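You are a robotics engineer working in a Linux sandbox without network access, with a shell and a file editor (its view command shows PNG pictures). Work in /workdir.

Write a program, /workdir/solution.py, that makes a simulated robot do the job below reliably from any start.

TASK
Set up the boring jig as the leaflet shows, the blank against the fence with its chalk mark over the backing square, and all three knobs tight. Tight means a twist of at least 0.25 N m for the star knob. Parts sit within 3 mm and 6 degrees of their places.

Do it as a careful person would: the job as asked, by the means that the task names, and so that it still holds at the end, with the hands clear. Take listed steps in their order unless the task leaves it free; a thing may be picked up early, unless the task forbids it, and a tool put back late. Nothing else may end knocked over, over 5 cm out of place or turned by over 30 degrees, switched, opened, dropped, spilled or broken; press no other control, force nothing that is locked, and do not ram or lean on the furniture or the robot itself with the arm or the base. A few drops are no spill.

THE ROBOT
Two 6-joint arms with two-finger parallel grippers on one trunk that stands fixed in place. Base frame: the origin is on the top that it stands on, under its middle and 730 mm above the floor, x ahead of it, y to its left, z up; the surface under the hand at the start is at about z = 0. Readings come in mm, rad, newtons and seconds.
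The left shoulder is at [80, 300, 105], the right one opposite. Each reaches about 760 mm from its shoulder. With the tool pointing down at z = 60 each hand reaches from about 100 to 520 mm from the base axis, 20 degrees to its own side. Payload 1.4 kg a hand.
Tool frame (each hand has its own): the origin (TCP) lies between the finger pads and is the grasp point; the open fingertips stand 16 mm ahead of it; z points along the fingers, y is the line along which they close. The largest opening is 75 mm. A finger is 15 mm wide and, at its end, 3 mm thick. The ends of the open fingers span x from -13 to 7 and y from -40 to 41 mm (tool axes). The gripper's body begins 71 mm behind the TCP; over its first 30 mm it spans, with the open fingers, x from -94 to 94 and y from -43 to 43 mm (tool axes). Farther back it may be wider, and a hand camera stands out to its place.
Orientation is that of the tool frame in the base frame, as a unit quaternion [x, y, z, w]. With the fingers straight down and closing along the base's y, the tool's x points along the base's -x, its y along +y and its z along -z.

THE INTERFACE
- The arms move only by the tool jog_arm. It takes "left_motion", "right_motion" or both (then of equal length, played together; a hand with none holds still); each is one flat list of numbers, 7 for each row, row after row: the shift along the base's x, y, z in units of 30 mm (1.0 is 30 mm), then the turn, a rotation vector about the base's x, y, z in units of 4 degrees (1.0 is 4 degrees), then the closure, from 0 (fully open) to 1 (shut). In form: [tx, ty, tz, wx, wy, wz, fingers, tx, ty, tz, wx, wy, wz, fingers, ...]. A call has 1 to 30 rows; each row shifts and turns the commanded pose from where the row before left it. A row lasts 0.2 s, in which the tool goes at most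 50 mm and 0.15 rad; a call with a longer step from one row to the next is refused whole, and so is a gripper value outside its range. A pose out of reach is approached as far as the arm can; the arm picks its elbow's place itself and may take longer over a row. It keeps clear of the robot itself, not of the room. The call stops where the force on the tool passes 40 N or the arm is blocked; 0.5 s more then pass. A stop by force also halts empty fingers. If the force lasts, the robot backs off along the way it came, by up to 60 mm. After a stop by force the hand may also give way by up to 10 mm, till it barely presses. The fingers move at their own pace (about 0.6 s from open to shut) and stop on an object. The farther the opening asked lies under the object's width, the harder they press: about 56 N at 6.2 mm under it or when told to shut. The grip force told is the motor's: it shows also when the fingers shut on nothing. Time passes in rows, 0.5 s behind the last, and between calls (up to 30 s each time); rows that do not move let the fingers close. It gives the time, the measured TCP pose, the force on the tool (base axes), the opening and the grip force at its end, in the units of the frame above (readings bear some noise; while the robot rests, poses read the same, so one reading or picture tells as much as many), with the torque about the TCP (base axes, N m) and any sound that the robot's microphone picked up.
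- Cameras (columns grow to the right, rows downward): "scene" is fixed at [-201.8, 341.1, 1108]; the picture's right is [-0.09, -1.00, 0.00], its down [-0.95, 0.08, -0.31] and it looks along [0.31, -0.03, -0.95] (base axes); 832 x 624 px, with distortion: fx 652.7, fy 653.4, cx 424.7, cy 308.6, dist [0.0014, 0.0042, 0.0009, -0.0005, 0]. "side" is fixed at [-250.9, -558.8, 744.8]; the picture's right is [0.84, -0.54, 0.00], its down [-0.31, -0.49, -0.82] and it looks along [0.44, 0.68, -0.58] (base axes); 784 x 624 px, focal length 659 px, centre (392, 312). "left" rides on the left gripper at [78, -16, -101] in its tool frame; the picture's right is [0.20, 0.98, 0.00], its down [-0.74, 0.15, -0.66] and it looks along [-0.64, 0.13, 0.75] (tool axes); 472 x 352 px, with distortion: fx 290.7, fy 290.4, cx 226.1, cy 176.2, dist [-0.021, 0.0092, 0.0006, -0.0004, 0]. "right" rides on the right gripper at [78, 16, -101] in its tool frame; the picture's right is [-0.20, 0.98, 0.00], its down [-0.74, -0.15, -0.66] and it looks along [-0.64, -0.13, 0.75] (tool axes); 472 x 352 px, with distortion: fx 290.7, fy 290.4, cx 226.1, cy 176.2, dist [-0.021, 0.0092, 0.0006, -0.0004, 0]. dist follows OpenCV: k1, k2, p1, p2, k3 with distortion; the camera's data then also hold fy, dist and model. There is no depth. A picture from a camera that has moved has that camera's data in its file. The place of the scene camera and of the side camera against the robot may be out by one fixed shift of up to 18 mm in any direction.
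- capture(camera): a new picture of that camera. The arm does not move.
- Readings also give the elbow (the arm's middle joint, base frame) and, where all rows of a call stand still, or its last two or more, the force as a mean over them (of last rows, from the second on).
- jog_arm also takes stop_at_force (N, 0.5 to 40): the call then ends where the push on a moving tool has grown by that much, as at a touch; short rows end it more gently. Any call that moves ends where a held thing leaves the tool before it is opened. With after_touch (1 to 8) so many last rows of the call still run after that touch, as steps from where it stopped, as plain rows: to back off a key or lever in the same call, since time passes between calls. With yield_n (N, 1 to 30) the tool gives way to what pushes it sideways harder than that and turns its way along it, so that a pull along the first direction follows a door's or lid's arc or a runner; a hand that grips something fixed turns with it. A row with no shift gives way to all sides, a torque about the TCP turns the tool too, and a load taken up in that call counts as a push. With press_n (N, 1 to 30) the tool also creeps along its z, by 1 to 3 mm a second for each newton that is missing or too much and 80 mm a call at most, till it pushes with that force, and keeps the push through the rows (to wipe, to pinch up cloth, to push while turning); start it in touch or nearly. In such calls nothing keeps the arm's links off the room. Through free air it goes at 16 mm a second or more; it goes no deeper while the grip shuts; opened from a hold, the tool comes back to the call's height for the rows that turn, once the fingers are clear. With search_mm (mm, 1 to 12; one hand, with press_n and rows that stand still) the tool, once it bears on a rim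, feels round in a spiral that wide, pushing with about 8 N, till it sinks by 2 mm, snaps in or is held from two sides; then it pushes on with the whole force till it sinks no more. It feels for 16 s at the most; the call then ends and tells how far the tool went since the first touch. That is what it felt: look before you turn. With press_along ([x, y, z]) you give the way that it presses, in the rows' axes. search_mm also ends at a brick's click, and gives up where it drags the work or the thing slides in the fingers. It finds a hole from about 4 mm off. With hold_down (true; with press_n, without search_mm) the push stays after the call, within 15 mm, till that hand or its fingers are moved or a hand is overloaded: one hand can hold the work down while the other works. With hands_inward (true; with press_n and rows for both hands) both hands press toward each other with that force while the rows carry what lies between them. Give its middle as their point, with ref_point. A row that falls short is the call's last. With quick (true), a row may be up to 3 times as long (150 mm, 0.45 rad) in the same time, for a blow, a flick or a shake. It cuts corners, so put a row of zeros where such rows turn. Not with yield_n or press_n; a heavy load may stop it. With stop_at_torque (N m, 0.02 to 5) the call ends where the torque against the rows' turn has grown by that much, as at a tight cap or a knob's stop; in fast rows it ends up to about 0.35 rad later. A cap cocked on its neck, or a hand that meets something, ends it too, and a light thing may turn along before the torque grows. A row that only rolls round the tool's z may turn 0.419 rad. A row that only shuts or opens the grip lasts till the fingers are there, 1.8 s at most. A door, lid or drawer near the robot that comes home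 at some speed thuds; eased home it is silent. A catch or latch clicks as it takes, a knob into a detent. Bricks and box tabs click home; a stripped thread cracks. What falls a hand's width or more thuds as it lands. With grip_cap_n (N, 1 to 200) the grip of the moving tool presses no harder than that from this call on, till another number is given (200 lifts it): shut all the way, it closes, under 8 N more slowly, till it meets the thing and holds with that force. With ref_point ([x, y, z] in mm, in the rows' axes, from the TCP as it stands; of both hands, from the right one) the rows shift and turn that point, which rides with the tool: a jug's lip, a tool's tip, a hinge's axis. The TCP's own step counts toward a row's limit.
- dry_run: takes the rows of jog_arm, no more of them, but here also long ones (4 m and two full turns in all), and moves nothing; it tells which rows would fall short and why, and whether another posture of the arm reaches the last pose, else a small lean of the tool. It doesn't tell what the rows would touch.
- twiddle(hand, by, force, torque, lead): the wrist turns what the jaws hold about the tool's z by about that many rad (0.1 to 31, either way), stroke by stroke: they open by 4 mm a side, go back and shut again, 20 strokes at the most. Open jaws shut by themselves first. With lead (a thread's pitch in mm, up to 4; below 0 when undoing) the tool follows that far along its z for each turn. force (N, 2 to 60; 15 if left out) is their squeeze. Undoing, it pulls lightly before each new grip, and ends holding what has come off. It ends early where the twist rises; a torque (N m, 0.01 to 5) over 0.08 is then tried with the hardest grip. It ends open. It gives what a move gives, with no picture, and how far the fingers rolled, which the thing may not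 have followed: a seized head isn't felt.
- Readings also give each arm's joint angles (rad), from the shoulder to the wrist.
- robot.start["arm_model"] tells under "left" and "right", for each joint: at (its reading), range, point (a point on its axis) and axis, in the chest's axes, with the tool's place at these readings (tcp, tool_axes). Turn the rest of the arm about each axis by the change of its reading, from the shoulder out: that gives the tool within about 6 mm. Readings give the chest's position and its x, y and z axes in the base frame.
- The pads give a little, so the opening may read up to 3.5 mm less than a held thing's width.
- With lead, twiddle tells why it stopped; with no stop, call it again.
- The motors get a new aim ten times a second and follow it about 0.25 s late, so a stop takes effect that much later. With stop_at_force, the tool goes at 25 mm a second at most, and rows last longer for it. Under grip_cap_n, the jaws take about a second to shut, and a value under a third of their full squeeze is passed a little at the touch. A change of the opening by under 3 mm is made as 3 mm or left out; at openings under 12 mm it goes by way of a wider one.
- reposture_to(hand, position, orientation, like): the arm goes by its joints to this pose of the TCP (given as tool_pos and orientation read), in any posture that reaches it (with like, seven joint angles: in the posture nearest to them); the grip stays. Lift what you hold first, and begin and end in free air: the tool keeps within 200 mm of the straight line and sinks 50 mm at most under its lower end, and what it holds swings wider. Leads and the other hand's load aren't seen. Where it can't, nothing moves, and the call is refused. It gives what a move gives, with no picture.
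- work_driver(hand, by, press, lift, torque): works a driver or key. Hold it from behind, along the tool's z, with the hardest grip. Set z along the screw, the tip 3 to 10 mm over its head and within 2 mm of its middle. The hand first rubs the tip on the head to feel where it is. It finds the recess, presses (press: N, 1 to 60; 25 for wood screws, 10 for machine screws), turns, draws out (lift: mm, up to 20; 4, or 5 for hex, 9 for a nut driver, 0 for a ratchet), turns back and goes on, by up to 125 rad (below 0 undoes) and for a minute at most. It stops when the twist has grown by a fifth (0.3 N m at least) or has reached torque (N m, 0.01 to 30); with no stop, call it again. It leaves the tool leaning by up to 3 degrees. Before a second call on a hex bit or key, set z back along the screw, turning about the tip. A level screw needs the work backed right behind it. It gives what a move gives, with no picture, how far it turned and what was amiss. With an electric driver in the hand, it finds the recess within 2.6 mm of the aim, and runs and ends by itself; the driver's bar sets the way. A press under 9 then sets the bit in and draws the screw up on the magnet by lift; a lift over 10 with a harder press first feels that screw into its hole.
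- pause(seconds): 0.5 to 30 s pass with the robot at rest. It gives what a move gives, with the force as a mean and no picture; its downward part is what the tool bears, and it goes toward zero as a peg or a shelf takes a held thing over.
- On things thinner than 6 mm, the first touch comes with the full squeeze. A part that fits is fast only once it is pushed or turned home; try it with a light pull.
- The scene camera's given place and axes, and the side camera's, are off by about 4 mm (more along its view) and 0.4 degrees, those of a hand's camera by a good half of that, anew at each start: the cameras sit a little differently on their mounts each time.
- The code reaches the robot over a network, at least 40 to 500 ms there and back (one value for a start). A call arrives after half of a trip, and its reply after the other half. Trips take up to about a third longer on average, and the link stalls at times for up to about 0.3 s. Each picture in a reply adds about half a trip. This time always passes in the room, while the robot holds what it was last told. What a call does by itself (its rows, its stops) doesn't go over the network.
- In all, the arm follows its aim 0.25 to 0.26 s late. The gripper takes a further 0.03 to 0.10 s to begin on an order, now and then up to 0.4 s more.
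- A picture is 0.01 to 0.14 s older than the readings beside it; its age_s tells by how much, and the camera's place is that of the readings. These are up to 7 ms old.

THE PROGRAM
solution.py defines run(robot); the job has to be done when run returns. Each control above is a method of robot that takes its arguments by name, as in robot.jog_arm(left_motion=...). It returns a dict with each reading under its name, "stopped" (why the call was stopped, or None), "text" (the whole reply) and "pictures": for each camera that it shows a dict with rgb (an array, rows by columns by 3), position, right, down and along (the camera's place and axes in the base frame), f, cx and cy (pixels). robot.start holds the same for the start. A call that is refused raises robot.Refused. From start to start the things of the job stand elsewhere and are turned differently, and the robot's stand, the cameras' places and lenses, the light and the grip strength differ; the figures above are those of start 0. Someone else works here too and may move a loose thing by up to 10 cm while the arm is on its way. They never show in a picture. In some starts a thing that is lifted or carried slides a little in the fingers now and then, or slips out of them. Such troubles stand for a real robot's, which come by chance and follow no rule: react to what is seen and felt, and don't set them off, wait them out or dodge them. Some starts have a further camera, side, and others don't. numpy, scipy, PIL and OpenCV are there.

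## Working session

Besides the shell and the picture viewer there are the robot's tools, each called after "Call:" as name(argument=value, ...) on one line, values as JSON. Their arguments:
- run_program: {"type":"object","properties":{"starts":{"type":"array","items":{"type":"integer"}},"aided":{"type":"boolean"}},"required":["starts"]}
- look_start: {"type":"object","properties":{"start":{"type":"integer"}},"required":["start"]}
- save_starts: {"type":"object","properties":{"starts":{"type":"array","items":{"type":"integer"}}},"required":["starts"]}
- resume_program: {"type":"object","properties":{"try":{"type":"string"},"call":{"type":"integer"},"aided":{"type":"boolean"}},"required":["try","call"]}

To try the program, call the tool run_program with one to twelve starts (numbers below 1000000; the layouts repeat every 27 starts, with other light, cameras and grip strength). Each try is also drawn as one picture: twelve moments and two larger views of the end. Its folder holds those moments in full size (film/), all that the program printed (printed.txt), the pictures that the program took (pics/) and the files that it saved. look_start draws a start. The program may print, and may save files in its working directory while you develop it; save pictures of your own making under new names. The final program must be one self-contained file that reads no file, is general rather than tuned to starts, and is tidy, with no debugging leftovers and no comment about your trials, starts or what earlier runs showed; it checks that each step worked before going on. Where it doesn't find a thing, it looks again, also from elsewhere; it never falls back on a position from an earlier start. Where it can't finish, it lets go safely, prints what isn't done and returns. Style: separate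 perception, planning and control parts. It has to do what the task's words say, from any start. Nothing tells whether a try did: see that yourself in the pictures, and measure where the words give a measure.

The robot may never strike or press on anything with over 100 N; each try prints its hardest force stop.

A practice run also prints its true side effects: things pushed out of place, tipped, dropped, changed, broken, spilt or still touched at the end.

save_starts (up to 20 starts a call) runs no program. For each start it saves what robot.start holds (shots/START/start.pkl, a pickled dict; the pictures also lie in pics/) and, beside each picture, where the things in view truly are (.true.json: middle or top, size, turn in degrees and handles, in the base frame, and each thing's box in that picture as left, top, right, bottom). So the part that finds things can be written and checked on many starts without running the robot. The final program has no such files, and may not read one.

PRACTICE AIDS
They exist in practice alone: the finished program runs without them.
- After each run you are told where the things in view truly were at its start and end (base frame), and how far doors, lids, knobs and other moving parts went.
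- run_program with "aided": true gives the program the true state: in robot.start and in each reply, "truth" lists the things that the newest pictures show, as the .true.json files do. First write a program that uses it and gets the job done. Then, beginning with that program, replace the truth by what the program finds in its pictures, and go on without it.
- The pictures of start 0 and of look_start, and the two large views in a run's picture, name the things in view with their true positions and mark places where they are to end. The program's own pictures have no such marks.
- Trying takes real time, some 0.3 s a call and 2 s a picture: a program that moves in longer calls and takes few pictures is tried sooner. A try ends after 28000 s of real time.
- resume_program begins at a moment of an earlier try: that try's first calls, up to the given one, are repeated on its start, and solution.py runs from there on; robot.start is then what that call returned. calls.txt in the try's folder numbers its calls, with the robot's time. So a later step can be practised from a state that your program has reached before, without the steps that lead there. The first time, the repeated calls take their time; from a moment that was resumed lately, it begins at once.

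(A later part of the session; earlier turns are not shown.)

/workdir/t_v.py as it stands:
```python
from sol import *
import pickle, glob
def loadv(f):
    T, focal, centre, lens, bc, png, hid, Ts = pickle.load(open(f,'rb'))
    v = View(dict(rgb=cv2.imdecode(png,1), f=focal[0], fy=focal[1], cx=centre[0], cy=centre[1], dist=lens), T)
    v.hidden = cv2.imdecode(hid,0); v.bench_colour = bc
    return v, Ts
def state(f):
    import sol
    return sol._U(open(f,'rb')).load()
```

```bash
cd /workdir && sed -n 300,579p src/8_planning.py
```

```text
        mount = arm.model.mount
        sight = mount[:3, :3] @ unit(np.array([0, -0.3, 1]))
        solids = self.obstacles() + GUARDED
        blockers = [solid for solid in self.world.solids(*left_out) + STAND if solid.gap(point) > 0]
        out = unit(np.r_[point[:2] - shoulder(arm.sign)[:2], 0])
        options = []
        for yaw, lean, length in itertools.product(np.arange(0, 360, 30) * DEG, leans, ranges):
            R = turn(np.cross(out, UP) * lean * DEG) @ rot_z(yaw) @ TOOL_DOWN
            T = pose(R, point - R @ (mount[:3, 3] + length * sight))
            q = arm.model.joints_for(T)
            if q is not None and joint_room(q) > 0.03 and T[2, 3] > 55:
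                slant = angle_between(R @ sight, -UP)
                options.append((abs(slant - 25 * DEG) * 2 + abs(length - ranges[0]) / 60 + abs(q[5]) * 0.25
                                + 0.15 * np.abs(q - arm.joints).sum(), q))
        for cost, q in sorted(options, key=lambda option: option[0]):
            eye = apply(arm.model.tool(q), mount[:3, 3])
            if (not any(solid.hides(eye, point[None], 1)[0] for solid in blockers)
                    and self.clearance(arm, q, FULL_OPENING, solids, other_arm=False) > margin):
                yield cost, q

    def calibration_poses(self, arm, count=9):
        """Joint poses that show the base and differ from each other as much as they can."""
        base = self.world.base
        options = [option for spot in ((-70, 0), (0, -10), (70, 0))
                   for option in self.viewpoints(arm, apply(base.T, (*spot, 0)), (220, 280), (0, 15, -15, 30, 45), 36,
                                                 self.world.things) if option[0] < 3.4 and option[1][1] > -0.7]
        if not options:
            return []
        poses = np.array([q for _, q in sorted(options, key=lambda option: option[0])])
        scaled, chosen = poses * (2, 1.5, 1.5, 1.2, 2.5, 0.7), [0]
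        while len(chosen) < min(count, len(poses)):
            chosen.append(np.linalg.norm(scaled[:, None] - scaled[chosen], axis=2).min(1).argmax())
        order = chosen[:1]
        while len(order) < len(chosen):
            order.append(min(set(chosen) - set(order), key=lambda i: np.abs(poses[i] - poses[order[-1]]).sum()))
        return list(poses[order])

    # ---- grasps

    def stance(self, arm, tool, rise):
        """The joints at a pose and above it, and a cost for being near their limits; None if out of reach."""
        low = arm.model.joints_for(tool)
        high = None if low is None else arm.model.joints_for(shifted(tool, UP * rise))
        if high is None:
            return None
        room = min(joint_room(low), joint_room(high))
        return None if room < 0.03 else (low, high, 4 * max(0.2 - room, 0) + 1.5 * max(0.7 - low[2], 0))

    def dislike(self, tool):
        """The cost of a tool pose for leaning and for being like one at which something went wrong."""
        return 2 * (1 + tool[2, 2]) + 2 * sum(distance(tool, T) < 20 and np.trace(tool[:3, :3].T @ T[:3, :3]) > 2.75
                                              for T in self.shunned)

    def turning_range(self, arm, tool, centre):
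        """The widest span of turns about the upright through a point that the tool can make, as (from, to)."""
        solids = self.obstacles() + GUARDED

        def possible(angle):
            stance = self.stance(arm, swung(tool, centre, angle), 8)
            return stance is not None and self.clearance(arm, stance[0], KNOB_OPENING, solids, other_arm=False) > 3

        def limit(sign):
            return [0., *itertools.takewhile(possible, sign * np.arange(24) * 10 * DEG)][-1]

        return limit(-1), limit(1)

    def wrench(self, knob):
        """(arm, grasp, span of turns): the way to grip a knob on its stud that gives the longest strokes, or None."""
        options = []
        for arm, grasp in itertools.product(self.arms, GRASPS[KNOB]):
            tool = knob.T @ grasp.T
            stance = self.stance(arm, tool, 26) if grasp.width < 40 and grasp.cost < 1 else None
            if stance:
                cost = 3 * grasp.cost + self.dislike(tool) + (0 if arm.model.calibrated else 2)
                options.append((cost + stance[2] + 0.2 * abs(arm.sign * stance[0][5] + 1.6), cost, arm, grasp))
        best = (np.inf, None)
        for _, cost, arm, grasp in sorted(options, key=lambda option: option[0]):
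            if cost < best[0] - 0.5:
                low, high = self.turning_range(arm, knob.T @ grasp.T, knob.T[:3, 3])
                cost += 4 - (high - low + 0.02) // (60 * DEG)
                best = (cost, (arm, grasp, (low, high))) if high - low > 65 * DEG and cost < best[0] else best
        return best[1]

    def placing(self, arm, goal, step):
        """The joints at a goal and the cost of putting a thing there; None if that cannot be done."""
        upright = from_above(goal, 15 if step.kind is KNOB and step.touch else 56)
        stance = upright and self.stance(arm, goal, max(step.touch + LOOK_RISE, 20))
        if not stance:
            return None
        overhang = max(self.world.base.solids()[0].gap(np.r_[apply(goal, (-60, 0, 20))[:2], 20]) + 20, 0)
        cramped = max(20 - self.guard_room(arm, stance[0], FULL_OPENING / 2), 0)
        return stance[0], stance[2] + overhang / 50 + cramped / 10 + self.dislike(goal) + (0 if arm.model.calibrated else 3)

    def put_room(self, arm, grasp, step, stop, solids):
        """The room round the hand on its way down to a stop and onward from there; far below zero if out of reach."""
        stances = [self.stance(arm, self.world.base.T @ nudged(stop, nudge) @ grasp.T, step.touch + LOOK_RISE)
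                   for nudge in (offset(), *step.onward)]
        if not all(stances):
            return -np.inf
        opening = grasp.width + RELEASE
        room = min(self.clearance(arm, q, opening, solids, other_arm=False) for stance in stances for q in stance[:2])
        return room if room < 0.8 or self.guard_allows(arm, stances[0], opening) else -np.inf

    def still_fits(self, plan, held):
        """Whether the hand has room to bring a thing to its stop after it has turned in the fingers."""
        base = self.world.base
        solids = self.obstacles(base) + [solid.moved(base.T) for solid in plan.step.ground]
        return (in_place(held, inverse(plan.grasp.T), np.inf, 7)
                or self.put_room(plan.arm, replace(plan.grasp, T=inverse(held)), plan.step, plan.stop, solids) > -3)

    def transfer(self, thing, steps, suits=lambda plan: True):
        """The best plan to take a thing to a stop of one of the steps with a single grasp, or None."""
        if not steps:
            return None
        base, kind = self.world.base, thing.kind
        near = [solid.moved(pose(at=-UP * (2 if kind is WASHER else 0))) for solid in self.obstacles()]  # tips may graze
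        far = self.obstacles(thing, base) + [solid.moved(base.T) for solid in steps[0].ground]
        stops = [(step, nudged(seat, nudge), min(rank, 1)) for step in steps for seat in alike_poses(kind, step.seat)
                 for rank, nudge in enumerate(step.stops)]
        targets = base.T @ np.array([stop for _, stop, _ in stops])
        options, placings = [], {}
        for arm, grasp in itertools.product(self.arms, GRASPS[kind]):
            tool = thing.T @ grasp.T
            pick = from_above(tool) and self.stance(arm, tool, pick_rise(thing, tool))
            if not pick:
                continue
            cost, goals = grasp.cost + pick[2] + self.dislike(tool), targets @ grasp.T
            for i in np.flatnonzero((goals[:, 2, 2] < -0.5) & (np.abs(goals[:, 2, 1]) < 0.4)):
                (step, stop, rank), goal = stops[i], goals[i]
                key = (arm.sign, (np.round(goal[:3], 2) + 0).tobytes())
                if key not in placings:
                    placings[key] = self.placing(arm, goal, step)
                if placings[key]:
                    q, awkward = placings[key]
                    options.append((cost + awkward + rank + 0.1 * abs(pick[0][5] - q[5]), arm, grasp, pick, key, step, stop))
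        best, rooms, allowed = None, {}, {}
        for cost, arm, grasp, pick, key, step, stop in sorted(options, key=lambda option: option[0]):
            if best and cost > best.cost - 0.2:
                break
            if (arm, grasp) not in rooms:
                rooms[arm, grasp] = self.pick_room(arm, grasp, pick, near)
            room, opening = rooms[arm, grasp]
            if room < 0.8:
                continue
            if key not in rooms:
                rooms[key] = self.put_room(arm, grasp, step, stop, far)
            plan = Plan(arm, grasp, opening, step, stop, cost + max(6 - room, 0) / 2 + max(4 - rooms[key], 0) / 2, thing.T)
            if rooms[key] >= 0.8 and (best is None or plan.cost < best.cost) and suits(plan):
                if (arm, grasp) not in allowed:
                    allowed[arm, grasp] = self.guard_allows(arm, pick, opening)
                best = plan if allowed[arm, grasp] else best
        return best

    def way_back(self, plan):
        """A plan that lays the held thing down again: a small one on the base, else where it came from."""
        arm, base, thing = plan.arm, self.world.base.T, plan.arm.load
        origin = inverse(base) @ plan.origin
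        options = [(np.inf, Step(thing.kind, origin, 0), origin)]
        for step in self.stopovers(thing) if thing.kind.shape.radius < 40 else ():
            for stop in alike_poses(thing.kind, nudged(step.seat, step.stops[0])):
                placing = self.placing(arm, base @ stop @ plan.grasp.T, step)
                if placing:
                    options.append((placing[1] + 0.3 * np.abs(placing[0] - arm.joints).sum(), step, stop))
        for cost, step, stop in sorted(options, key=lambda option: option[0]):
            if cost == np.inf or self.put_room(arm, plan.grasp, step, stop, self.obstacles()) > 0.8:
                return replace(plan, step=step, stop=stop)

    def next_move(self, thing, step):
        """The plan that seats a thing, or else one that lays it where a better grasp can follow; None if neither."""
        direct = self.transfer(thing, [step])
        if direct and direct.cost < 7:
            return direct
        onward, start = {}, thing.T

        def leads_on(plan):
            if plan.step not in onward:
                thing.T = self.world.base.T @ plan.step.seat
                onward[plan.step] = self.transfer(thing, [step])
                if not onward[plan.step] and plan.step.seat[2, 2] < 0.99:
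                    onward[plan.step] = self.transfer(thing, self.stopovers(thing))
                thing.T = start
            return onward[plan.step] is not None and (not direct or onward[plan.step].cost < direct.cost - 2)

        for R, height in thing.kind.rests:
            if R[2, 2] > start[2, 2] - 0.2:  # it never ends less upright than it is
                plan = self.transfer(thing, self.stopovers(thing, R, height), leads_on)
                if plan or direct:
                    return plan or direct
        return None

    def pick_room(self, arm, grasp, stance, solids):
        """The room round the fingers at a grasp, with the opening that leaves the most."""
        return max((min(self.clearance(arm, q, opening, solids, floor=-3, other_arm=False) for q in stance[:2]), opening)
                   for opening in (grasp.width + 15, grasp.width + 9))

    def guard_room(self, arm, q, opening):
        return self.clearance(arm, q, opening, GUARDED + MAST, floor=-100, other_arm=False)

    def guard_allows(self, arm, stance, opening):
        """Whether the robot's own guard lets the hand come down to a stance."""
        low, high = stance[:2]
        room = self.guard_room(arm, low, opening)
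        return room > 20 or (room > -12 and arm.may_reach(high, low, opening))

    def stopovers(self, thing, R=np.eye(3), height=None):
        """Steps that put a thing down on the free front of the base between two grasps, upright or in another rest."""
        kind, base, upright = thing.kind, self.world.base, R[2, 2] > 0.99
        others = [solid for solid in self.world.solids(thing, base) + base.solids()[1:] if solid.high[2] > BASE_HEIGHT + 3]
        yaws = range(0, 360 // (kind.folds or 360) if upright else 360, 30)
        seats = [pose(rot_z(yaw * DEG) @ R, (*spot, height or kind.rests[0][1])) for spot in ((-85, -48), (103, -48))
                 for yaw in yaws]
        stops = [offset(z=5.5 if kind is WASHER else 0)]
        if kind in (KNOB, HEEL) and upright and thing.T[2, 2] < 0.8:  # set down a little aslant, these right themselves
            for way in raised(circle((20 if kind is KNOB else 27) * DEG, sides=12 if kind is KNOB else 4), 0):
                stops.append(np.r_[way, 0, 0, -(kind.shape.corners @ turn(way)[2]).min() - kind.rests[0][1]])
        return [Step(kind, seat, 0, stops=stops) for seat in seats
                if all(solid.gap(apply(base.T @ seat, kind.points)).min() > 6 for solid in others)]

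    # ---- pushes

    def push(self, thing, shift, leans=(0,), asides=(0,)):
        """How shut fingers can push a thing by a level shift, or None."""
        toward, points = unit(shift), apply(thing.T, thing.kind.points)
        across, fingers = np.cross(UP, toward), finger_points(0)
        floor, top = points[:, 2].min(), points[:, 2].max()
        own, solids = thing.solids(), self.obstacles(thing)
        options = []
        for arm, yaw, lean, aside in itertools.product(self.arms, np.arange(0, 360, 15) * DEG, leans, asides):
            out = unit(np.r_[thing.T[:2, 3] - shoulder(arm.sign)[:2], 0])
            R = turn(np.cross(out, UP) * lean * DEG) @ rot_z(np.arctan2(toward[1], toward[0]) + yaw) @ TOOL_DOWN
            tips = fingers @ R.T
            lift = floor + min(7.5, 0.35 * (top - floor)) - tips[:, 2].min()
            tips = tips[tips[:, 2] + lift < top]
            lead = tips[tips @ toward > (tips @ toward).max() - 0.5].mean(0)
            middle = np.r_[(thing.T[:3, 3] + aside * across - lead)[:2], lift]
            back = next(back for back in itertools.count(1.)
                        if min(solid.gap(tips + middle - back * toward).min() for solid in own) > 0)
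            start = pose(R, middle - (back + PUSH_GAP) * toward)
            stances = [self.stance(arm, shifted(start, way), PUSH_RISE) for way in (0, shift + 12 * toward)]
            if all(stances) and (yaw - np.pi + 0.1) ** 2 > 0.5:  # the fingers' backs slope, so they would ride up
                cost = (stances[0][2] + abs(aside) / 10 + abs(lean) / 20 + abs(np.cos(yaw)) + self.dislike(start)
                        + (0 if arm.model.calibrated else 3))
                options.append((cost, Push(arm, start, shift), stances))
        best = (np.inf, None)
        for cost, push, stances in sorted(options, key=lambda option: option[0]):
            if cost < best[0]:
                room = min(self.clearance(push.arm, q, 0, solids, floor=-10, other_arm=False)
                           for stance in stances for q in stance[:2])
                cost += max(7 - room, 0)
                if room > 3 and cost < best[0] and self.guard_allows(push.arm, stances[0], 0):
                    best = (cost, push)
        return best[1]

    def haul(self, thing):
        """A push that brings a thing which no grasp reaches out into the open, or None."""
        points = apply(thing.T, thing.kind.points)
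        level = points[:, 2].min() + 2
        others = [solid for solid in self.world.solids(thing) if solid.high[2] > level + 2]
        tall = STAND + self.world.walls + [solid for solid in others if solid.high[2] > 120]

        def gap(solids, shift):
            return min(solid.gap(points + shift).min() for solid in solids)

        def ease_at(shift):
            reach = min(np.linalg.norm((thing.T[:3, 3] + shift - shoulder(arm.sign))[:2]) for arm in self.arms)
            return min(gap(tall, shift), 110) + min(gap(others, shift), 25) - max(reach - 400, 0) + min(reach - 200, 0)

        options = []
        for heading, length in itertools.product(range(0, 360, 30), (40, 70)):
            shift = rot_z(yaw_of(thing.T) + heading * DEG) @ (length, 0, 0)
            ends = thing.T[:3, 3] + shift + np.array([(0, 0, 0), *raised(circle(15, sides=4), 0)])
            stays_up = all(abs(self.world.floors(end)[0] - self.world.floors(thing.T[:3, 3])[0]) < 1 for end in ends)
            need = min(gap(others + tall, 0), 10) - 1
            if stays_up and ends[0, 0] > 0 and all(gap(others + tall, shift * k / 5) > need for k in range(1, 6)):
                options.append((ease_at(shift) - ease_at(np.zeros(3)) - (8 if heading % 90 else 0), shift))
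        for gain, shift in sorted(options, key=lambda option: -option[0]):
            push = self.push(thing, shift, (0, 15, -15, 30)) if gain > 8 else None
            if push:
                return push
        return None
```

```bash
cd /workdir && cat src/9_arm.py
```

```text
# ======================================================================================
# Control: one arm
# ======================================================================================

class Trouble(Exception):
    """A step did not work out; it may be tried again."""


class OutOfReach(Trouble):
    """The arm cannot get to a pose."""


class Arm:
    """Moves one arm by true tool poses and keeps its latest readings."""
    SHAKE = np.array([.6, .5, -.5, .5, .5, .5]) * DEG
    MOST_TRIM = np.array([1.2, 1.4, 1.4, 1.4, 1.2, 2]) * DEG

    def __init__(self, robot, side):
        self.robot, self.side, self.sign = robot, side, SIDES[side]
        self.model = ArmModel(self.sign)
        self.slack, self.swing = 0., robot.start[side + "_joint angles"][0]
        self.read(robot.start)
        self.aim = self.read_pose
        self.trim, self.lessons = np.zeros(6), 0
        self.asked_opening = FULL_OPENING
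        self.load, self.held, self.width = None, None, 0.

    def read(self, reply):
        """Takes in a reply; the tool's position refines the joint angles, which come coarsely rounded."""
        self.posture = [float(angle) for angle in reply[self.side + "_joint angles"]]
        q = np.delete(self.posture, 2)
        slopes = position_slopes(q, self.sign)
        miss = reply[self.side + "_tool_pos"] - link_frames(q, self.sign)[6][:3, 3]
        q = q + slopes.T @ np.linalg.solve(slopes @ slopes.T + 1e4 * np.eye(3), miss)
        self.read_pose = link_frames(q, self.sign)[6]
        play = self.model.SWING_PLAY
        self.slack, self.swing = np.clip(self.slack - (q[0] - self.swing), -play, play), q[0]
        self.joints = q + np.r_[self.slack, np.zeros(5)]
        self.opening = reply[self.side + "_opening"]
        self.force = np.array(reply[self.side + "_contact_force"])  #DEV
        self.torque = np.array(reply[self.side + "_torque"])
        self.reply = reply  #DEV

    @property
    def tool(self):
        return self.model.tool(self.joints)

    @property
    def load_points(self):
        """Points on the held thing in the tool frame, or None."""
        return self.load and apply(self.held, self.load.kind.points)

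    def hold(self, thing, T):
        """Notes that the fingers have closed on a thing, which lies at T in the tool frame."""
        self.load, self.held, self.width = thing, T, self.opening

    @property
    def aim_joints(self):
        q = solve_joints(self.aim, self.sign)
        return self.joints if q is None else q

    def joints_for(self, T):
        q = self.model.joints_for(T)
        if q is None:
            raise OutOfReach("a pose is out of reach")
        return q

    def rows(self, path, opening):
        """The motion argument that leads from the present aim through joint poses, and the aim that it ends at."""
        rows, aim = [], self.aim
        for q in path:
            T = link_frames(q, self.sign)[6]
            step, aim = difference(T, aim), T
            rows += [*step[3:] / 30, *step[:3] / (4 * DEG), 1 - opening / FULL_OPENING]
        return {self.side + "_motion": [float(value) for value in rows]}, aim

    def may_reach(self, above, q, opening):
        """Asks the robot whether its guard lets the arm come down to a pose."""
        over = np.r_[above[0], 0, 1.6, 1.45, np.pi / 2, above[5]]
        path = np.vstack([np.linspace(self.aim_joints, over, 5)[1:], np.linspace(over, above, 4)[1:],
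                          np.linspace(above, q + (q - above) * 0.1, 3)[1:]])
        try:
            answer = self.robot.dry_run(**self.rows(path, opening)[0])
        except self.robot.Refused:
            return False
        log('    dry run', answer["text"][:90])  #DEV
        return f" {len(path)} (" not in answer["text"]

    def play(self, path, **options):
        """Sends the arm through joint poses, one to a row; tells whether it ran to the end."""
        for first in range(0, len(path), 30):
            part, start = path[first:first + 30], self.aim_joints
            motion, aim = self.rows(part, self.asked_opening)
            try:
                reply = self.robot.jog_arm(**motion, **options)
            except self.robot.Refused as refusal:
                raise Trouble(f"a move was refused ({refusal})") from refusal
            self.read(reply)
            done = not reply["stopped"] and distance(aim, self.read_pose) < 25
            if done:
                self.aim = aim
            elif "measured one" in (reply["stopped"] or ""):
                self.aim = self.read_pose
            else:  # the aim has stayed on the path, as far along it as the arm got
                trail = np.vstack([np.linspace(a, b, 10) for a, b in zip([start, *part], part)])
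                q = min(trail, key=lambda q: np.linalg.norm(q - self.trim - self.joints))
                self.aim = link_frames(q, self.sign)[6]
            if not done: log('   stopped:', reply["stopped"], distance(aim, self.read_pose), self.force)  #DEV
            if self.load and self.opening < self.width - 6:
                raise Trouble(f"the {self.load.kind.name} has slipped")
            if not done:
                return False
        return True

    def arrive(self, path):
        """Plays a path and ends it with a fading shake, so that friction and play leave the joints at their aims."""
        done = self.play(path[:-1] + [path[-1] + self.SHAKE * (-1) ** k * (1 - k / 6) for k in range(7)])
        self.slack, self.joints = 0., np.r_[self.swing, self.joints[1:]]
        return done

    def travel(self, waypoints):
        """Moves through joint waypoints in free air."""
        path, start = [], self.aim_joints
        for q in waypoints:
            q = q + self.trim
            probes = [link_frames(start + (q - start) * k / 8, self.sign)[6] for k in range(9)]
            steps = np.array([difference(b, a) for a, b in zip(probes, probes[1:])])
            longest = max(np.linalg.norm(steps[:, 3:], axis=1).max() / 34,
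                          np.linalg.norm(steps[:, :3], axis=1).max() / 0.115)
            path += list(np.linspace(start, q, int(8 * longest) + 2)[1:])
            start = q
        if not self.arrive(path):
            self.rest()
            raise Trouble("the arm was stopped on its way")
        log('    travel', len(path), (self.aim - self.read_pose)[:3, 3])  #DEV
        self.lessons = 0
        self.learn(waypoints[-1])

    def learn(self, goal):
        """Trims the aims by what the joints are short of a goal in free air, more warily each time.

        More than sag and friction can account for means that the robot's aim is no longer the one noted here.
        """
        change = (goal - self.joints) * max(1 / (self.lessons + 1.6), 0.25)
        self.trim = self.trim + np.clip(change, -0.6 * DEG, 0.6 * DEG)
        self.lessons += 1
        sag = 12 if self.load and self.load.kind is FENCE else 7.5
        if distance(self.aim, self.read_pose) > sag or (np.abs(self.trim) > self.MOST_TRIM).any():
            self.trim, self.lessons = np.zeros(6), 0
            self.rest()

    def rest(self):
        """Commands the pose that the arm is in, so that the aim is known again."""
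        log('   adrift', (self.aim - self.read_pose)[:3, 3], self.force)  #DEV
        self.aim = self.read_pose
        with contextlib.suppress(self.robot.Refused):
            self.read(self.robot.reposture_to(
                hand=self.side, position=self.aim[:3, 3].tolist(), like=self.posture,
                orientation=Rotation.from_matrix(self.aim[:3, :3]).as_quat().tolist()))
            log('   rested', (self.aim - self.read_pose)[:3, 3])  #DEV

    def aims(self, poses):
        return [self.joints_for(T) + self.trim for T in poses]

    def line(self, T, pace):
        """The joint aims along a straight line from where the tool is to T."""
        start = self.tool
        step = difference(T, start)
        count = int(max(np.linalg.norm(step[3:]) / pace, np.linalg.norm(step[:3]) / 0.1)) + 1
        return self.aims(nudged(start, step * k / count) for k in range(1, count + 1))

    def glide(self, T, pace=10., **options):
        """Moves the tool along a straight line; tells whether it ran to the end."""
        return self.play(self.line(T, pace), **options)

    def lift(self, height, pace=10.):
        """Raises the tool straight by a height; at the end of its reach it leans outward a little, or rises less."""
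        outward = np.cross(unit(np.r_[self.tool[:2, 3] - shoulder(self.sign)[:2], 0]), UP)
        for rise, lean in itertools.product(np.arange(height, 0, -2), (0, 0.15 * DEG, 0.35 * DEG)):
            with contextlib.suppress(OutOfReach):
                return self.glide(nudged(self.tool, np.r_[outward * lean, UP] * rise), pace)

    def ease(self, T, pace=10.):
        return self.arrive(self.line(T, pace))

    def settle(self, T, tolerance):
        """Brings the tool to T in free air."""
        for attempt in range(1, 5):
            self.ease(T)
            miss = (T - self.tool)[:3, 3]
            log('    settle', miss, np.degrees(self.trim))  #DEV
            self.learn(self.joints_for(T))
            if self.lessons and (np.linalg.norm(miss * (1, 1, 0.5)) < tolerance or min(attempt, self.lessons) > 1):
                break

    def creep(self, T, tolerance=1.3):
        """Brings the tool to T and makes up what it is short by plain steps, which friction keeps from overshooting."""
        self.ease(T)
        aim = T
        for _ in range(3):
            miss = (T - self.tool)[:3, 3]
            log('    creep', miss, self.force)  #DEV
            if np.linalg.norm(miss) < tolerance:
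                break
            aim = shifted(aim, np.clip(miss, -2.5, 2.5))
            self.play(self.aims([aim]))

    def lifts_freely(self):
        """Pulls upward lightly; tells whether the hand rose, and stops pulling if it did not."""
        before = self.tool
        self.lift(7, 4)
        log('    pull', (self.tool - before)[:3, 3], self.force, self.torque[2], self.opening)  #DEV
        if (self.tool - before)[2, 3] > 2.7:
            return True
        self.glide(before)
        return False

    def grip(self, opening):
        if opening != self.asked_opening:
            self.asked_opening = float(np.clip(opening, 0, FULL_OPENING))
            self.play([self.aim_joints])
```

```bash
cd /workdir && cat t_ng.py; echo ------; cat t_up.py; echo ------; cat x_drop.py; echo -----; cat fn.sh; cat ed.py
```

```text
from t_v import *
import time,sys
Arm.may_reach=lambda s,a,q,o: Planner([s],None).clearance(s,q,o,GUARDED+MAST,floor=-100,other_arm=False)>-3
def case(start,call,kind,run='033'):
    r='runs/%s_start%d/'%(run,start)
    fs=[f for f in sorted(glob.glob(r+'state_*.pkl')) if int(f[-8:-4])<=call]
    d=state(fs[-1]); h=d['hands']; w=h.world
    w.upset=set()
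    for a in h.arms: a.load=None
    v,Ts=loadv(glob.glob(r+'v_%04d_*.pkl'%call)[0])
    for t in w.things:
        for k in (FENCE,BAR,BLANK,KNOB,PIN,HEEL,WASHER,SQUARE): pass
    old=sorted(w.loose(kind),key=lambda t:distance(t.T,Ts[0]))
    if old and len(old)>=h.eyes.wanted(kind): w.forget(old[0])
    th=Thing(kind,tidied(kind,Ts[0])); w.things.append(th); h.planner.shunned=[]
    return h,th,v,leaflet_steps()[d['done']]
def chain(h,th,st):
    pl,w=h.planner,h.world
    for k in range(5):
        t0=time.time(); p=pl.next_move(th,st) or pl.haul(th)
        if isinstance(p,Push): print('   push',p.arm.side,p.shift,round(time.time()-t0,1)); th.T=shifted(th.T,p.shift); continue
        print('  ',p and (p.arm.side,p.grasp.pitch,p.grasp.width,round(p.cost,1),p.step is st,p.step.seat[2,2].round(2),p.stop[2,2].round(2),(w.base.T@p.stop)[:3,3].round()),round(time.time()-t0,1))
        if not p or p.step is st: return bool(p)
        th.T=w.base.T@p.step.seat
CASES=[(15,795,KNOB),(22,635,KNOB),(24,389,KNOB),(24,868,KNOB),(4,995,KNOB),(12,1098,KNOB),(4,606,PIN),(14,595,PIN),(9,223,WASHER)]
if __name__=='__main__':
  for i,(s,c,k) in enumerate(CASES):
    if len(sys.argv)>1 and str(i) not in sys.argv[1:]: continue
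    h,th,v,st=case(s,c,k)
    print(s,c,k.name,st.name,th.T[:3,3],th.T[:3,2],'base',h.world.base.T[:2,3],[a.model.calibrated for a in h.arms])
    chain(h,th,st)
------
from t_ng import *
import os,sol
from mont import mont

CS=[(2,90,FENCE),(2,92,FENCE),(2,97,FENCE),(2,99,FENCE),(3,97,FENCE),(3,101,FENCE),(22,44,SQUARE),(22,46,SQUARE),(12,1000,BLANK),(12,1002,BLANK),(12,1007,BLANK),(12,1011,BLANK),(9,602,BAR),(9,604,BAR),(9,617,BAR),(24,668,BLANK),(24,670,BLANK),(24,672,BLANK),(24,828,BAR),(24,835,BAR)]
ims=[];lab=[]
for i,(s,c,k) in enumerate(CS):
    if len(sys.argv)>1 and str(i) not in sys.argv[1:]: continue
    h,th,v,st=case(s,c,k); h.world.upset={k}; t0=time.time()
    print(i,s,c,k.name,th.T[:3,3])
    seen=h.eyes.examine(v,th,18) or h.eyes.examine(v,th,110)
    print('   ->',seen and np.r_[seen.merit,seen.support,seen.contrast,seen.T[:3,3],seen.T[2,:3]],round(time.time()-t0,1))
    ims.append(cv2.resize(overlay(v,[(k.shape,seen.T)] if seen else []),(354,264),interpolation=cv2.INTER_AREA)); lab.append('%d %d:%d'%(i,s,c))
mont(ims,4,'v/a.png',lab)
------
_DROP = [False]; _RNG = np.random.default_rng(int(time.time() * 1000) % 100000 + os.getpid())
_arrive = Arm.arrive
def arrive(self, path):
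    if self.load and _DROP[0]:
        _DROP[0] = False
        k = int(_RNG.integers(0, min(len(path), 15)))
        if k: self.play(path[:k])
        log('DROP', self.load.kind.name, k, len(path), (self.tool @ self.held)[:3, 3])
        self.asked_opening = min(self.width + 14, 75); self.play([path[k]])
        self.asked_opening = 0; self.play([path[k]])
    return _arrive(self, path)
Arm.arrive = arrive
Hands.tighten = lambda self, knob, seat: None
Job.ATTEMPTS = 5
def work(self):
    self.survey()
    for step in self.steps:
        checkpoint(self.hands, done=self.done); log('STEP', step.name); self.planner.shunned.clear()
        _DROP[0] = step.kind.name not in globals().get('SPARE', ())
        try: self.persist(self.fit, step)
        except Trouble as t:
            log('FAILED', step.name, t); print('FAILED', step.name, t)
            if step.kind is FENCE: return
        self.done += 1
Job.work = work
import builtins
def print(*a, **k):
    if not str(a[0]).startswith('Trying'): builtins.print(*a, **k)
-----
f () 
{ 
    awk -F/ -v a=$2 -v b=$3 '$1+0>=a && $1+0<=b' runs/$1/log.txt | grep -v 'travel\|settle' | cut -c1-${4:-150}
}
def sub(path, old, new, count=1):
    path='/workdir/src/'+path+'.py'; s=open(path).read(); assert old in s, (path, old[:60]); open(path,'w').write(s.replace(old,new,count))
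def between(path, a, b, new):
    path='/workdir/src/'+path+'.py'; s=open(path).read(); i=s.index(a); j=s.index(b,i) if b else len(s); open(path,'w').write(s[:i]+new+s[j:])
```

```bash
cd /workdir && cat src/5_search.py; sed -n 60,174p src/4_vision.py
```

```text
# ======================================================================================
# Perception: finding things
# ======================================================================================

def log_colour(tone):
    """Warmth (red over blue), tint (both over green) and lightness of square-root encoded pixels, as logs."""
    red, green, blue = np.moveaxis(np.log(tone ** 2 * 255 + 4), -1, 0)
    return np.stack([red - blue, red + blue - 2 * green, green], -1)


def colour_odds(colours, colour, gloss=0.22):
    """How well bench-relative colours agree with one colour; shade makes a surface darker and warmer."""
    warmth, tint, light = np.moveaxis(colours - colour, -1, 0)
    shade = np.maximum(-light, 0)
    spread = (((warmth - 0.12 * shade) / (0.055 + 0.15 * abs(colour[0]) + 0.04 * shade)) ** 2
              + (tint / (0.03 + 0.2 * abs(colour[1]))) ** 2 + (light / np.where(light < 0, 0.4, gloss)) ** 2)
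    return (1 + spread / 8) ** -4


def likeness(colours, kind):
    """From 0 to 1: how sure it is that bench-relative colours belong to the kind."""
    odds = colour_odds(colours, kind.colour, 0.7 if kind is WASHER else 0.22)
    return odds / (odds + colour_odds(colours, (0, 0, 0)) + 0.06)


def bench_colour(view, covered):
    """The colour of the bench top where the given solids leave it bare, or None if too little of it shows."""
    grid = np.stack(np.meshgrid(np.arange(0, 500, 8.), np.arange(-800, 800, 8.), [0.]), -1).reshape(-1, 3)
    grid = grid[view.shows(view.pixels(grid)) & (view.depth(grid) > 50)]
    for solid in covered:
        grid = grid[~solid.hides(view.eye, grid, skin=-8)]
    if len(grid) < 150:
        return None
    colours = log_colour(sample(cv2.blur(view.tone, (5, 5)), view.pixels(grid)[:, None])[:, 0])
    middle = np.median(colours, axis=0)
    for width in (0.14, 0.07, 0.04):
        near = np.linalg.norm((colours - middle) * (1, 1, 0.1), axis=1) < width
        middle = np.median(colours[near], axis=0) if near.any() else middle
    return middle


class Overhead:
    """A part of a picture redrawn on a level plane, where a thing's top keeps its shape wherever it lies."""

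    def __init__(self, view, centre, extent, z, cell):
        self.view, self.z, self.cell = view, z, cell
        counts = np.ceil(np.broadcast_to(extent, 2) / cell).astype(int)
        self.corner = np.asarray(centre[:2]) - counts * cell
        xs, ys = (self.corner[k] + cell * np.arange(2 * counts[k] + 1) for k in (0, 1))
        points = np.stack(np.meshgrid(xs, ys, [z]), -1)[:, :, 0]
        uv = view.pixels(points)
        blur = 0.4 * cell * view.scale(np.r_[centre[:2], z])
        self.shown = view.shows(uv) & (view.depth(points) > 20)
        self.tone = sample(cv2.GaussianBlur(view.tone, (0, 0), blur) if blur > 0.6 else view.tone, uv)

    def cells(self, points):
        """Where the sight lines to the points cross the plane, in cells."""
        rays = points - self.view.eye
        crossing = self.view.eye[:2] + rays[:, :2] * (self.z - self.view.eye[2]) / np.minimum(rays[:, 2:], -5)
        return (crossing - self.corner) / self.cell

    def cover(self, solids):
        """A mask of the cells in which the solids show."""
        mask = np.zeros(self.shown.shape, np.uint8)
        for solid in solids:
            outline = np.round(np.clip(self.cells(solid.corners), -2000, 2000) * 8).astype(np.int32)
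            cv2.fillConvexPoly(mask, cv2.convexHull(outline), 1, shift=3)
        return mask

    def features(self, kind, others):
        """Three layers: likeness to the kind's colour, and the direction of edges as a doubled angle."""
        gx, gy = cv2.Sobel(self.tone, -1, 1, 0) / 4, cv2.Sobel(self.tone, -1, 0, 1) / 4
        energy = (gx * gx + gy * gy).sum(2) + 0.04 ** 2
        alike = likeness(log_colour(self.tone) - self.view.bench_colour, kind)
        layers = np.dstack([alike, (gx * gx - gy * gy).sum(2) / energy, 2 * (gx * gy).sum(2) / energy])
        layers[~self.shown] = (0.2, 0, 0)
        layers[cv2.dilate(self.cover(others), np.ones((3, 3), np.uint8)) > 0] = 0
        return cv2.GaussianBlur(layers.astype(np.float32), (0, 0), 0.7)

    def template(self, shape, T):
        """What the shape at T should give in the feature layers, and the cell of the template's corner."""
        spread = self.cells(apply(T, shape.corners))
        low = np.floor(spread.min(0)).astype(int) - 5
        size = np.ceil(spread.max(0)).astype(int) + 6 - low
        inside = np.zeros(size[::-1], np.uint8)
        for solid in shape.solids:
            outline = np.round((self.cells(apply(T, solid.corners)) - low) * 8).astype(np.int32)
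            cv2.fillConvexPoly(inside, cv2.convexHull(outline), 1, shift=3)
        core = cv2.erode(inside, np.ones((3, 3), np.uint8))
        ring = cv2.dilate(inside, np.ones((7, 7), np.uint8)) - inside
        layers = np.zeros((*inside.shape, 3), np.float32)
        layers[..., 0] = core / max(core.sum(), 1) - ring / ring.sum()
        eye = apply(inverse(T), self.view.eye)
        edges = shape.edges(eye)[::max(1, int(self.cell / 1.5))]
        for solid in shape.solids:
            edges = edges[~solid.hides(eye, edges[:, :3])]
        at = self.cells(apply(T, edges[:, :3]))
        dx, dy = unit(self.cells(apply(T, edges[:, :3] + 0.2 * edges[:, 3:])) - at).T
        u, v = np.clip(np.round(at - low).astype(int), 0, size - 1).T
        np.add.at(layers[..., 1:], (v, u), np.c_[dy * dy - dx * dx, -2 * dx * dy] / len(edges))
        return layers, low


def search_cell(kind):
    """The cell size of an overhead picture that suits the kind."""
    length, width = np.sort(np.ptp(kind.shape.corners, axis=0))[:0:-1]
    return float(np.clip(np.sqrt(length * width) / 22, 1.3, 8))


def resting_poses(kind, rest, at, floor=0., yaws=None):
    """The poses of a kind in one of its rests at a place, in steps of yaw that a search can tell apart."""
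    R, height = rest
    upright = abs(R[2, 2]) > 0.99
    step = min(1.6 * search_cell(kind) / kind.shape.radius, 20 * DEG)
    if upright and not kind.folds:
        yaws = [0.]
    elif yaws is None:
        span = 2 * np.pi / (kind.folds if upright else 1)
        yaws = np.linspace(0, span, int(span / step) + 1, endpoint=False)
    else:
        yaws = np.linspace(*yaws, int((yaws[1] - yaws[0]) / step) + 2)
    spins = [0.] if upright or kind.folds < 6 else [0., np.pi / kind.folds]
    return [pose(rot_z(yaw) @ R @ rot_z(spin), (*at[:2], floor + height)) for yaw in yaws for spin in spins]


def best_matches(view, kind, poses, radius, count=1, others=(), by_colour=1.):
    """Slides each of the poses by up to the radius and gives the best (score, pose) pairs, apart from each other."""
    shape, first, cell = kind.shape, poses[0], search_cell(kind)
    top = apply(first, shape.corners)[:, 2].max()
    z = top if abs(first[2, 2]) > 0.99 and kind is not BASE else first[2, 3]
    slide = np.ceil(np.broadcast_to(radius, 2) / cell).astype(int)
    slant = np.linalg.norm(first[:2, 3] - view.eye[:2]) / max(view.eye[2] - top, 30)
    border = shape.radius + min(1.5 * top * slant, 2 * shape.radius) + 8 * cell
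    plane = Overhead(view, first[:3, 3], slide * cell + border, z, cell)
    features = plane.features(kind, others) * np.float32([by_colour, 1, 1])
    maps = np.zeros((len(poses), *(2 * slide[::-1] + 1)), np.float32)
    for i, T in enumerate(poses):
        if np.abs(plane.cells(apply(T, shape.corners)) - plane.cells(T[None, :3, 3])).max() < border / cell - 7:
            template, low = plane.template(shape, T)
            (u0, v0), (u1, v1) = low - slide, low + slide + template.shape[1::-1]
            if min(u0, v0) >= 0 and u1 <= features.shape[1] and v1 <= features.shape[0]:
                maps[i] = cv2.matchTemplate(features[v0:v1, u0:u1], template, cv2.TM_CCORR)
    which, scores = maps.argmax(0), maps.max(0)
    found = []
    for _ in range(count):
        v, u = np.unravel_index(scores.argmax(), scores.shape)
        found.append((float(scores[v, u]), shifted(poses[which[v, u]], np.r_[((u, v) - slide) * cell, 0])))
        cv2.circle(scores, (int(u), int(v)), int(0.8 * shape.radius / cell), -1., -1)
    return found


def colour_contrast(view, kind, T, others=()):
    """How much more the shape's area has the kind's colour than its surroundings; the share and pixels of it in view."""
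    inside, covered = np.zeros_like(view.hidden), np.zeros_like(view.hidden)
    for solid in kind.shape.solids:
        view.paint(inside, apply(T, solid.corners))
    for solid in others:
        view.paint(covered, solid.corners)
    area = cv2.contourArea(cv2.convexHull(view.pixels(apply(T, kind.shape.corners)).astype(np.float32)))
    width = int(np.clip(np.sqrt(area) / 8, 2, 8))
    ring = cv2.dilate(inside, np.ones((2 * width + 1,) * 2, np.uint8)) > cv2.dilate(inside, np.ones((3, 3), np.uint8))
    open_ = (view.hidden == 0) & (covered == 0)
    inside = (inside > 0) & open_
    if inside.sum() < 10:
        return 0., 0., 0
    means = [likeness(log_colour(view.tone[part]) - view.bench_colour, kind).sum() / max(part.sum(), 1)
             for part in (inside, ring & open_)]
    return means[0] - 0.7 * means[1], min(inside.sum() / area, 1.), inside.sum()


@dataclass
class Sighting:
    """A thing as one picture shows it; merit runs from 0 (not there) to about 1."""
    T: np.ndarray
    merit: float
    support: float
    contrast: float
    share: float


def confirm(view, kind, T, prior, others=()):
    """Fits the kind near T and rates how well the picture bears it out."""
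    reach = np.clip(2 * search_cell(kind) * view.scale(T[:3, 3]), 3, 8)
    fit = fit_shape([view], kind.shape, T, prior, others, (reach, 0.7 * reach, 2.5, 2, 2))
    contrast, share, area = colour_contrast(view, kind, fit.T, others)
    merit = fit.support / 0.7 * np.clip(contrast / 0.55, 0, 1.2) * min(1, 0.3 + 1.4 * max(share, area / 12000))
    return Sighting(fit.T, merit, fit.support, contrast, share)


def slid_lengthwise(view, kind, T, expected, others=()):
    """Slides a long thing along itself to where most of its edges show, which its long sides alone leave open."""
    def evidence(option):
        _, uv, normals = visible_edges(view, kind.shape, option, others, 1)
        offsets, contrast = nearest_edges(view, uv, normals, 2) if len(uv) else np.zeros((2, 0))
        return (edge_trust(contrast) / (1 + (offsets / 1.2) ** 2) ** 2 - 0.35).sum() - 0.03 * distance(option, expected)

    flips = [T, T @ pose(rot_z(np.pi))] if kind.folds == 1 else [T]
    reach = 0.9 * kind.shape.radius
    return max((flip @ pose(at=(shift, 0, 0)) for flip in flips for shift in np.arange(-reach, reach, 1.5)), key=evidence)
            hull = cv2.convexHull(np.round(self.pixels(points) * 8).astype(np.int32))
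            cv2.fillConvexPoly(image, hull, 1, shift=3)
            if grow >= 1:
                cv2.polylines(image, [hull], True, 1, 2 * round(grow), shift=3)

    def hide_solids(self, solids, margin):
        for solid in solids:
            self.paint(self.hidden, solid.corners, margin * self.scale(solid.corners.mean(0)))

    def hide_balls(self, spheres, margin):
        for *centre, radius in spheres:
            centre = np.array(centre)
            if self.depth(centre) > radius + 20:
                u, v = self.pixels(centre)
                cv2.circle(self.hidden, (round(u), round(v)), round((radius + margin) * self.scale(centre)), 1, -1)

    def without(self, things, others=(), width=4):
        """A copy in which the edges of known things are hidden too, so that they cannot be taken for another's."""
        view = copy.copy(self)
        marks = np.zeros_like(self.hidden)
        for thing in things:
            u, v = np.round(visible_edges(self, thing.kind.shape, thing.T, others, 1)[1]).astype(int).T
            marks[v, u] = 1
        view.hidden = self.hidden | cv2.dilate(marks, np.ones((width, width), np.uint8))
        return view


def sample(image, uv):
    uv = uv.astype(np.float32)
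    return cv2.remap(image, uv[..., 0], uv[..., 1], cv2.INTER_LINEAR, borderMode=cv2.BORDER_REPLICATE)


def visible_edges(view, shape, T, others=(), spacing=3.0):
    """The shape's edge samples that the view shows: points in the shape, pixels and pixel normals."""
    eye = apply(inverse(T), view.eye)
    edges = shape.edges(eye)
    edges = edges[::max(1, round(spacing / (1.5 * view.scale(T[:3, 3]))))]
    points = apply(T, edges[:, :3])
    uv = view.pixels(points)
    keep = view.shows(uv) & (view.depth(points) > 20)
    edges, points, uv = edges[keep], points[keep], uv[keep]
    keep = np.ones(len(edges), bool)
    for solid in shape.solids:
        keep &= ~solid.hides(eye, edges[:, :3])
    for solid in others:
        keep &= ~solid.hides(view.eye, points)
    edges, points, uv = edges[keep], points[keep], uv[keep]
    along = unit(view.pixels(points + 0.2 * edges[:, 3:] @ T[:3, :3].T) - uv)
    return edges[:, :3], uv, np.c_[along[:, 1], -along[:, 0]]


def nearest_edges(view, uv, normals, reach):
    """For each sample: how far along its normal the picture's likeliest edge lies, and its contrast."""
    offsets = np.arange(-reach - 1, reach + 1.01, 0.5)
    line = uv[:, None] + offsets[:, None] * normals[:, None]
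    across = np.c_[-normals[:, 1], normals[:, 0]][:, None]
    profile = sum(sample(view.tone, line + side * across) for side in (-1.2, 0, 1.2)) / 3
    slope = np.linalg.norm(profile[:, 2:] - profile[:, :-2], axis=2)
    inner, offsets = slope[:, 1:-1], offsets[2:-2]
    peaks = (inner >= slope[:, 2:]) & (inner > slope[:, :-2]) & view.shows(line[:, 2:-2])
    merit = peaks * inner * np.exp(-0.5 * (offsets / (0.7 * reach)) ** 2)
    best, rows = merit.argmax(1), np.arange(len(uv))
    before, peak, after = (slope[rows, best + k] for k in range(3))
    fine = 0.25 * (before - after) / np.minimum(before - 2 * peak + after, -1e-6)
    return offsets[best] + np.clip(fine, -0.5, 0.5), np.where(merit.max(1) > 0, peak, 0)


def edge_trust(contrast):
    return contrast ** 2 / (contrast ** 2 + 0.02 ** 2)


@dataclass
class Fit:
    """A fitted pose, the share of its edges that the pictures bear out, and the pictures' information on it."""
    T: np.ndarray
    support: float = 0.
    count: int = 0
    information: np.ndarray = field(default_factory=lambda: np.zeros((6, 6)))


def belief(turns, shifts, axes=np.eye(3)):
    """The information matrix of a pose known to so many degrees and mm about and along the given axes."""
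    frame = np.kron(np.eye(2), axes)
    return frame @ np.diag(np.r_[np.multiply(turns, DEG), shifts] ** -2.) @ frame.T


def fit_shape(views, shape, T, prior, others=(), reaches=(6, 4, 3, 2, 2), expected=None):
    """Moves the shape from T until its edges lie on those of the pictures; the prior holds it near expected."""
    expected = T if expected is None else expected
    for reach in reaches:
        matches = []
        for view in views:
            points, uv, normals = visible_edges(view, shape, T, others)
            if len(points):
                offsets, contrast = nearest_edges(view, uv, normals, reach)
                matches.append((view, points, uv + offsets[:, None] * normals, normals, edge_trust(contrast)))
        if not matches:
            return Fit(T)
        for _ in range(3):
            slopes, misses, weights = [], [], []
            for view, points, targets, normals, trust in matches:
                world = apply(T, points)
                local = (world - view.eye) @ view.T[:3, :3]
                gain = normals * view.focal / local[:, 2:]
                pull = np.c_[gain, -(gain * local[:, :2]).sum(1) / local[:, 2]] @ view.T[:3, :3].T
                miss = ((targets - view.pixels(world)) * normals).sum(1)
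                slopes.append(np.hstack([np.cross(world - T[:3, 3], pull), pull]))
                misses.append(miss)
                weights.append(trust / (1 + (miss / (0.35 * reach)) ** 2) ** 2)
            slopes, misses, weights = np.vstack(slopes), np.concatenate(misses), np.concatenate(weights)
            worth = 4 * weights * min(1, 60 / len(weights))  # neighbouring samples share their errors
            information = slopes.T @ (slopes * worth[:, None])
            pull = slopes.T @ (worth * misses) - prior @ difference(T, expected)
            T = nudged(T, np.linalg.solve(information + prior, pull))
    return Fit(T, weights.mean(), len(weights), information)
```

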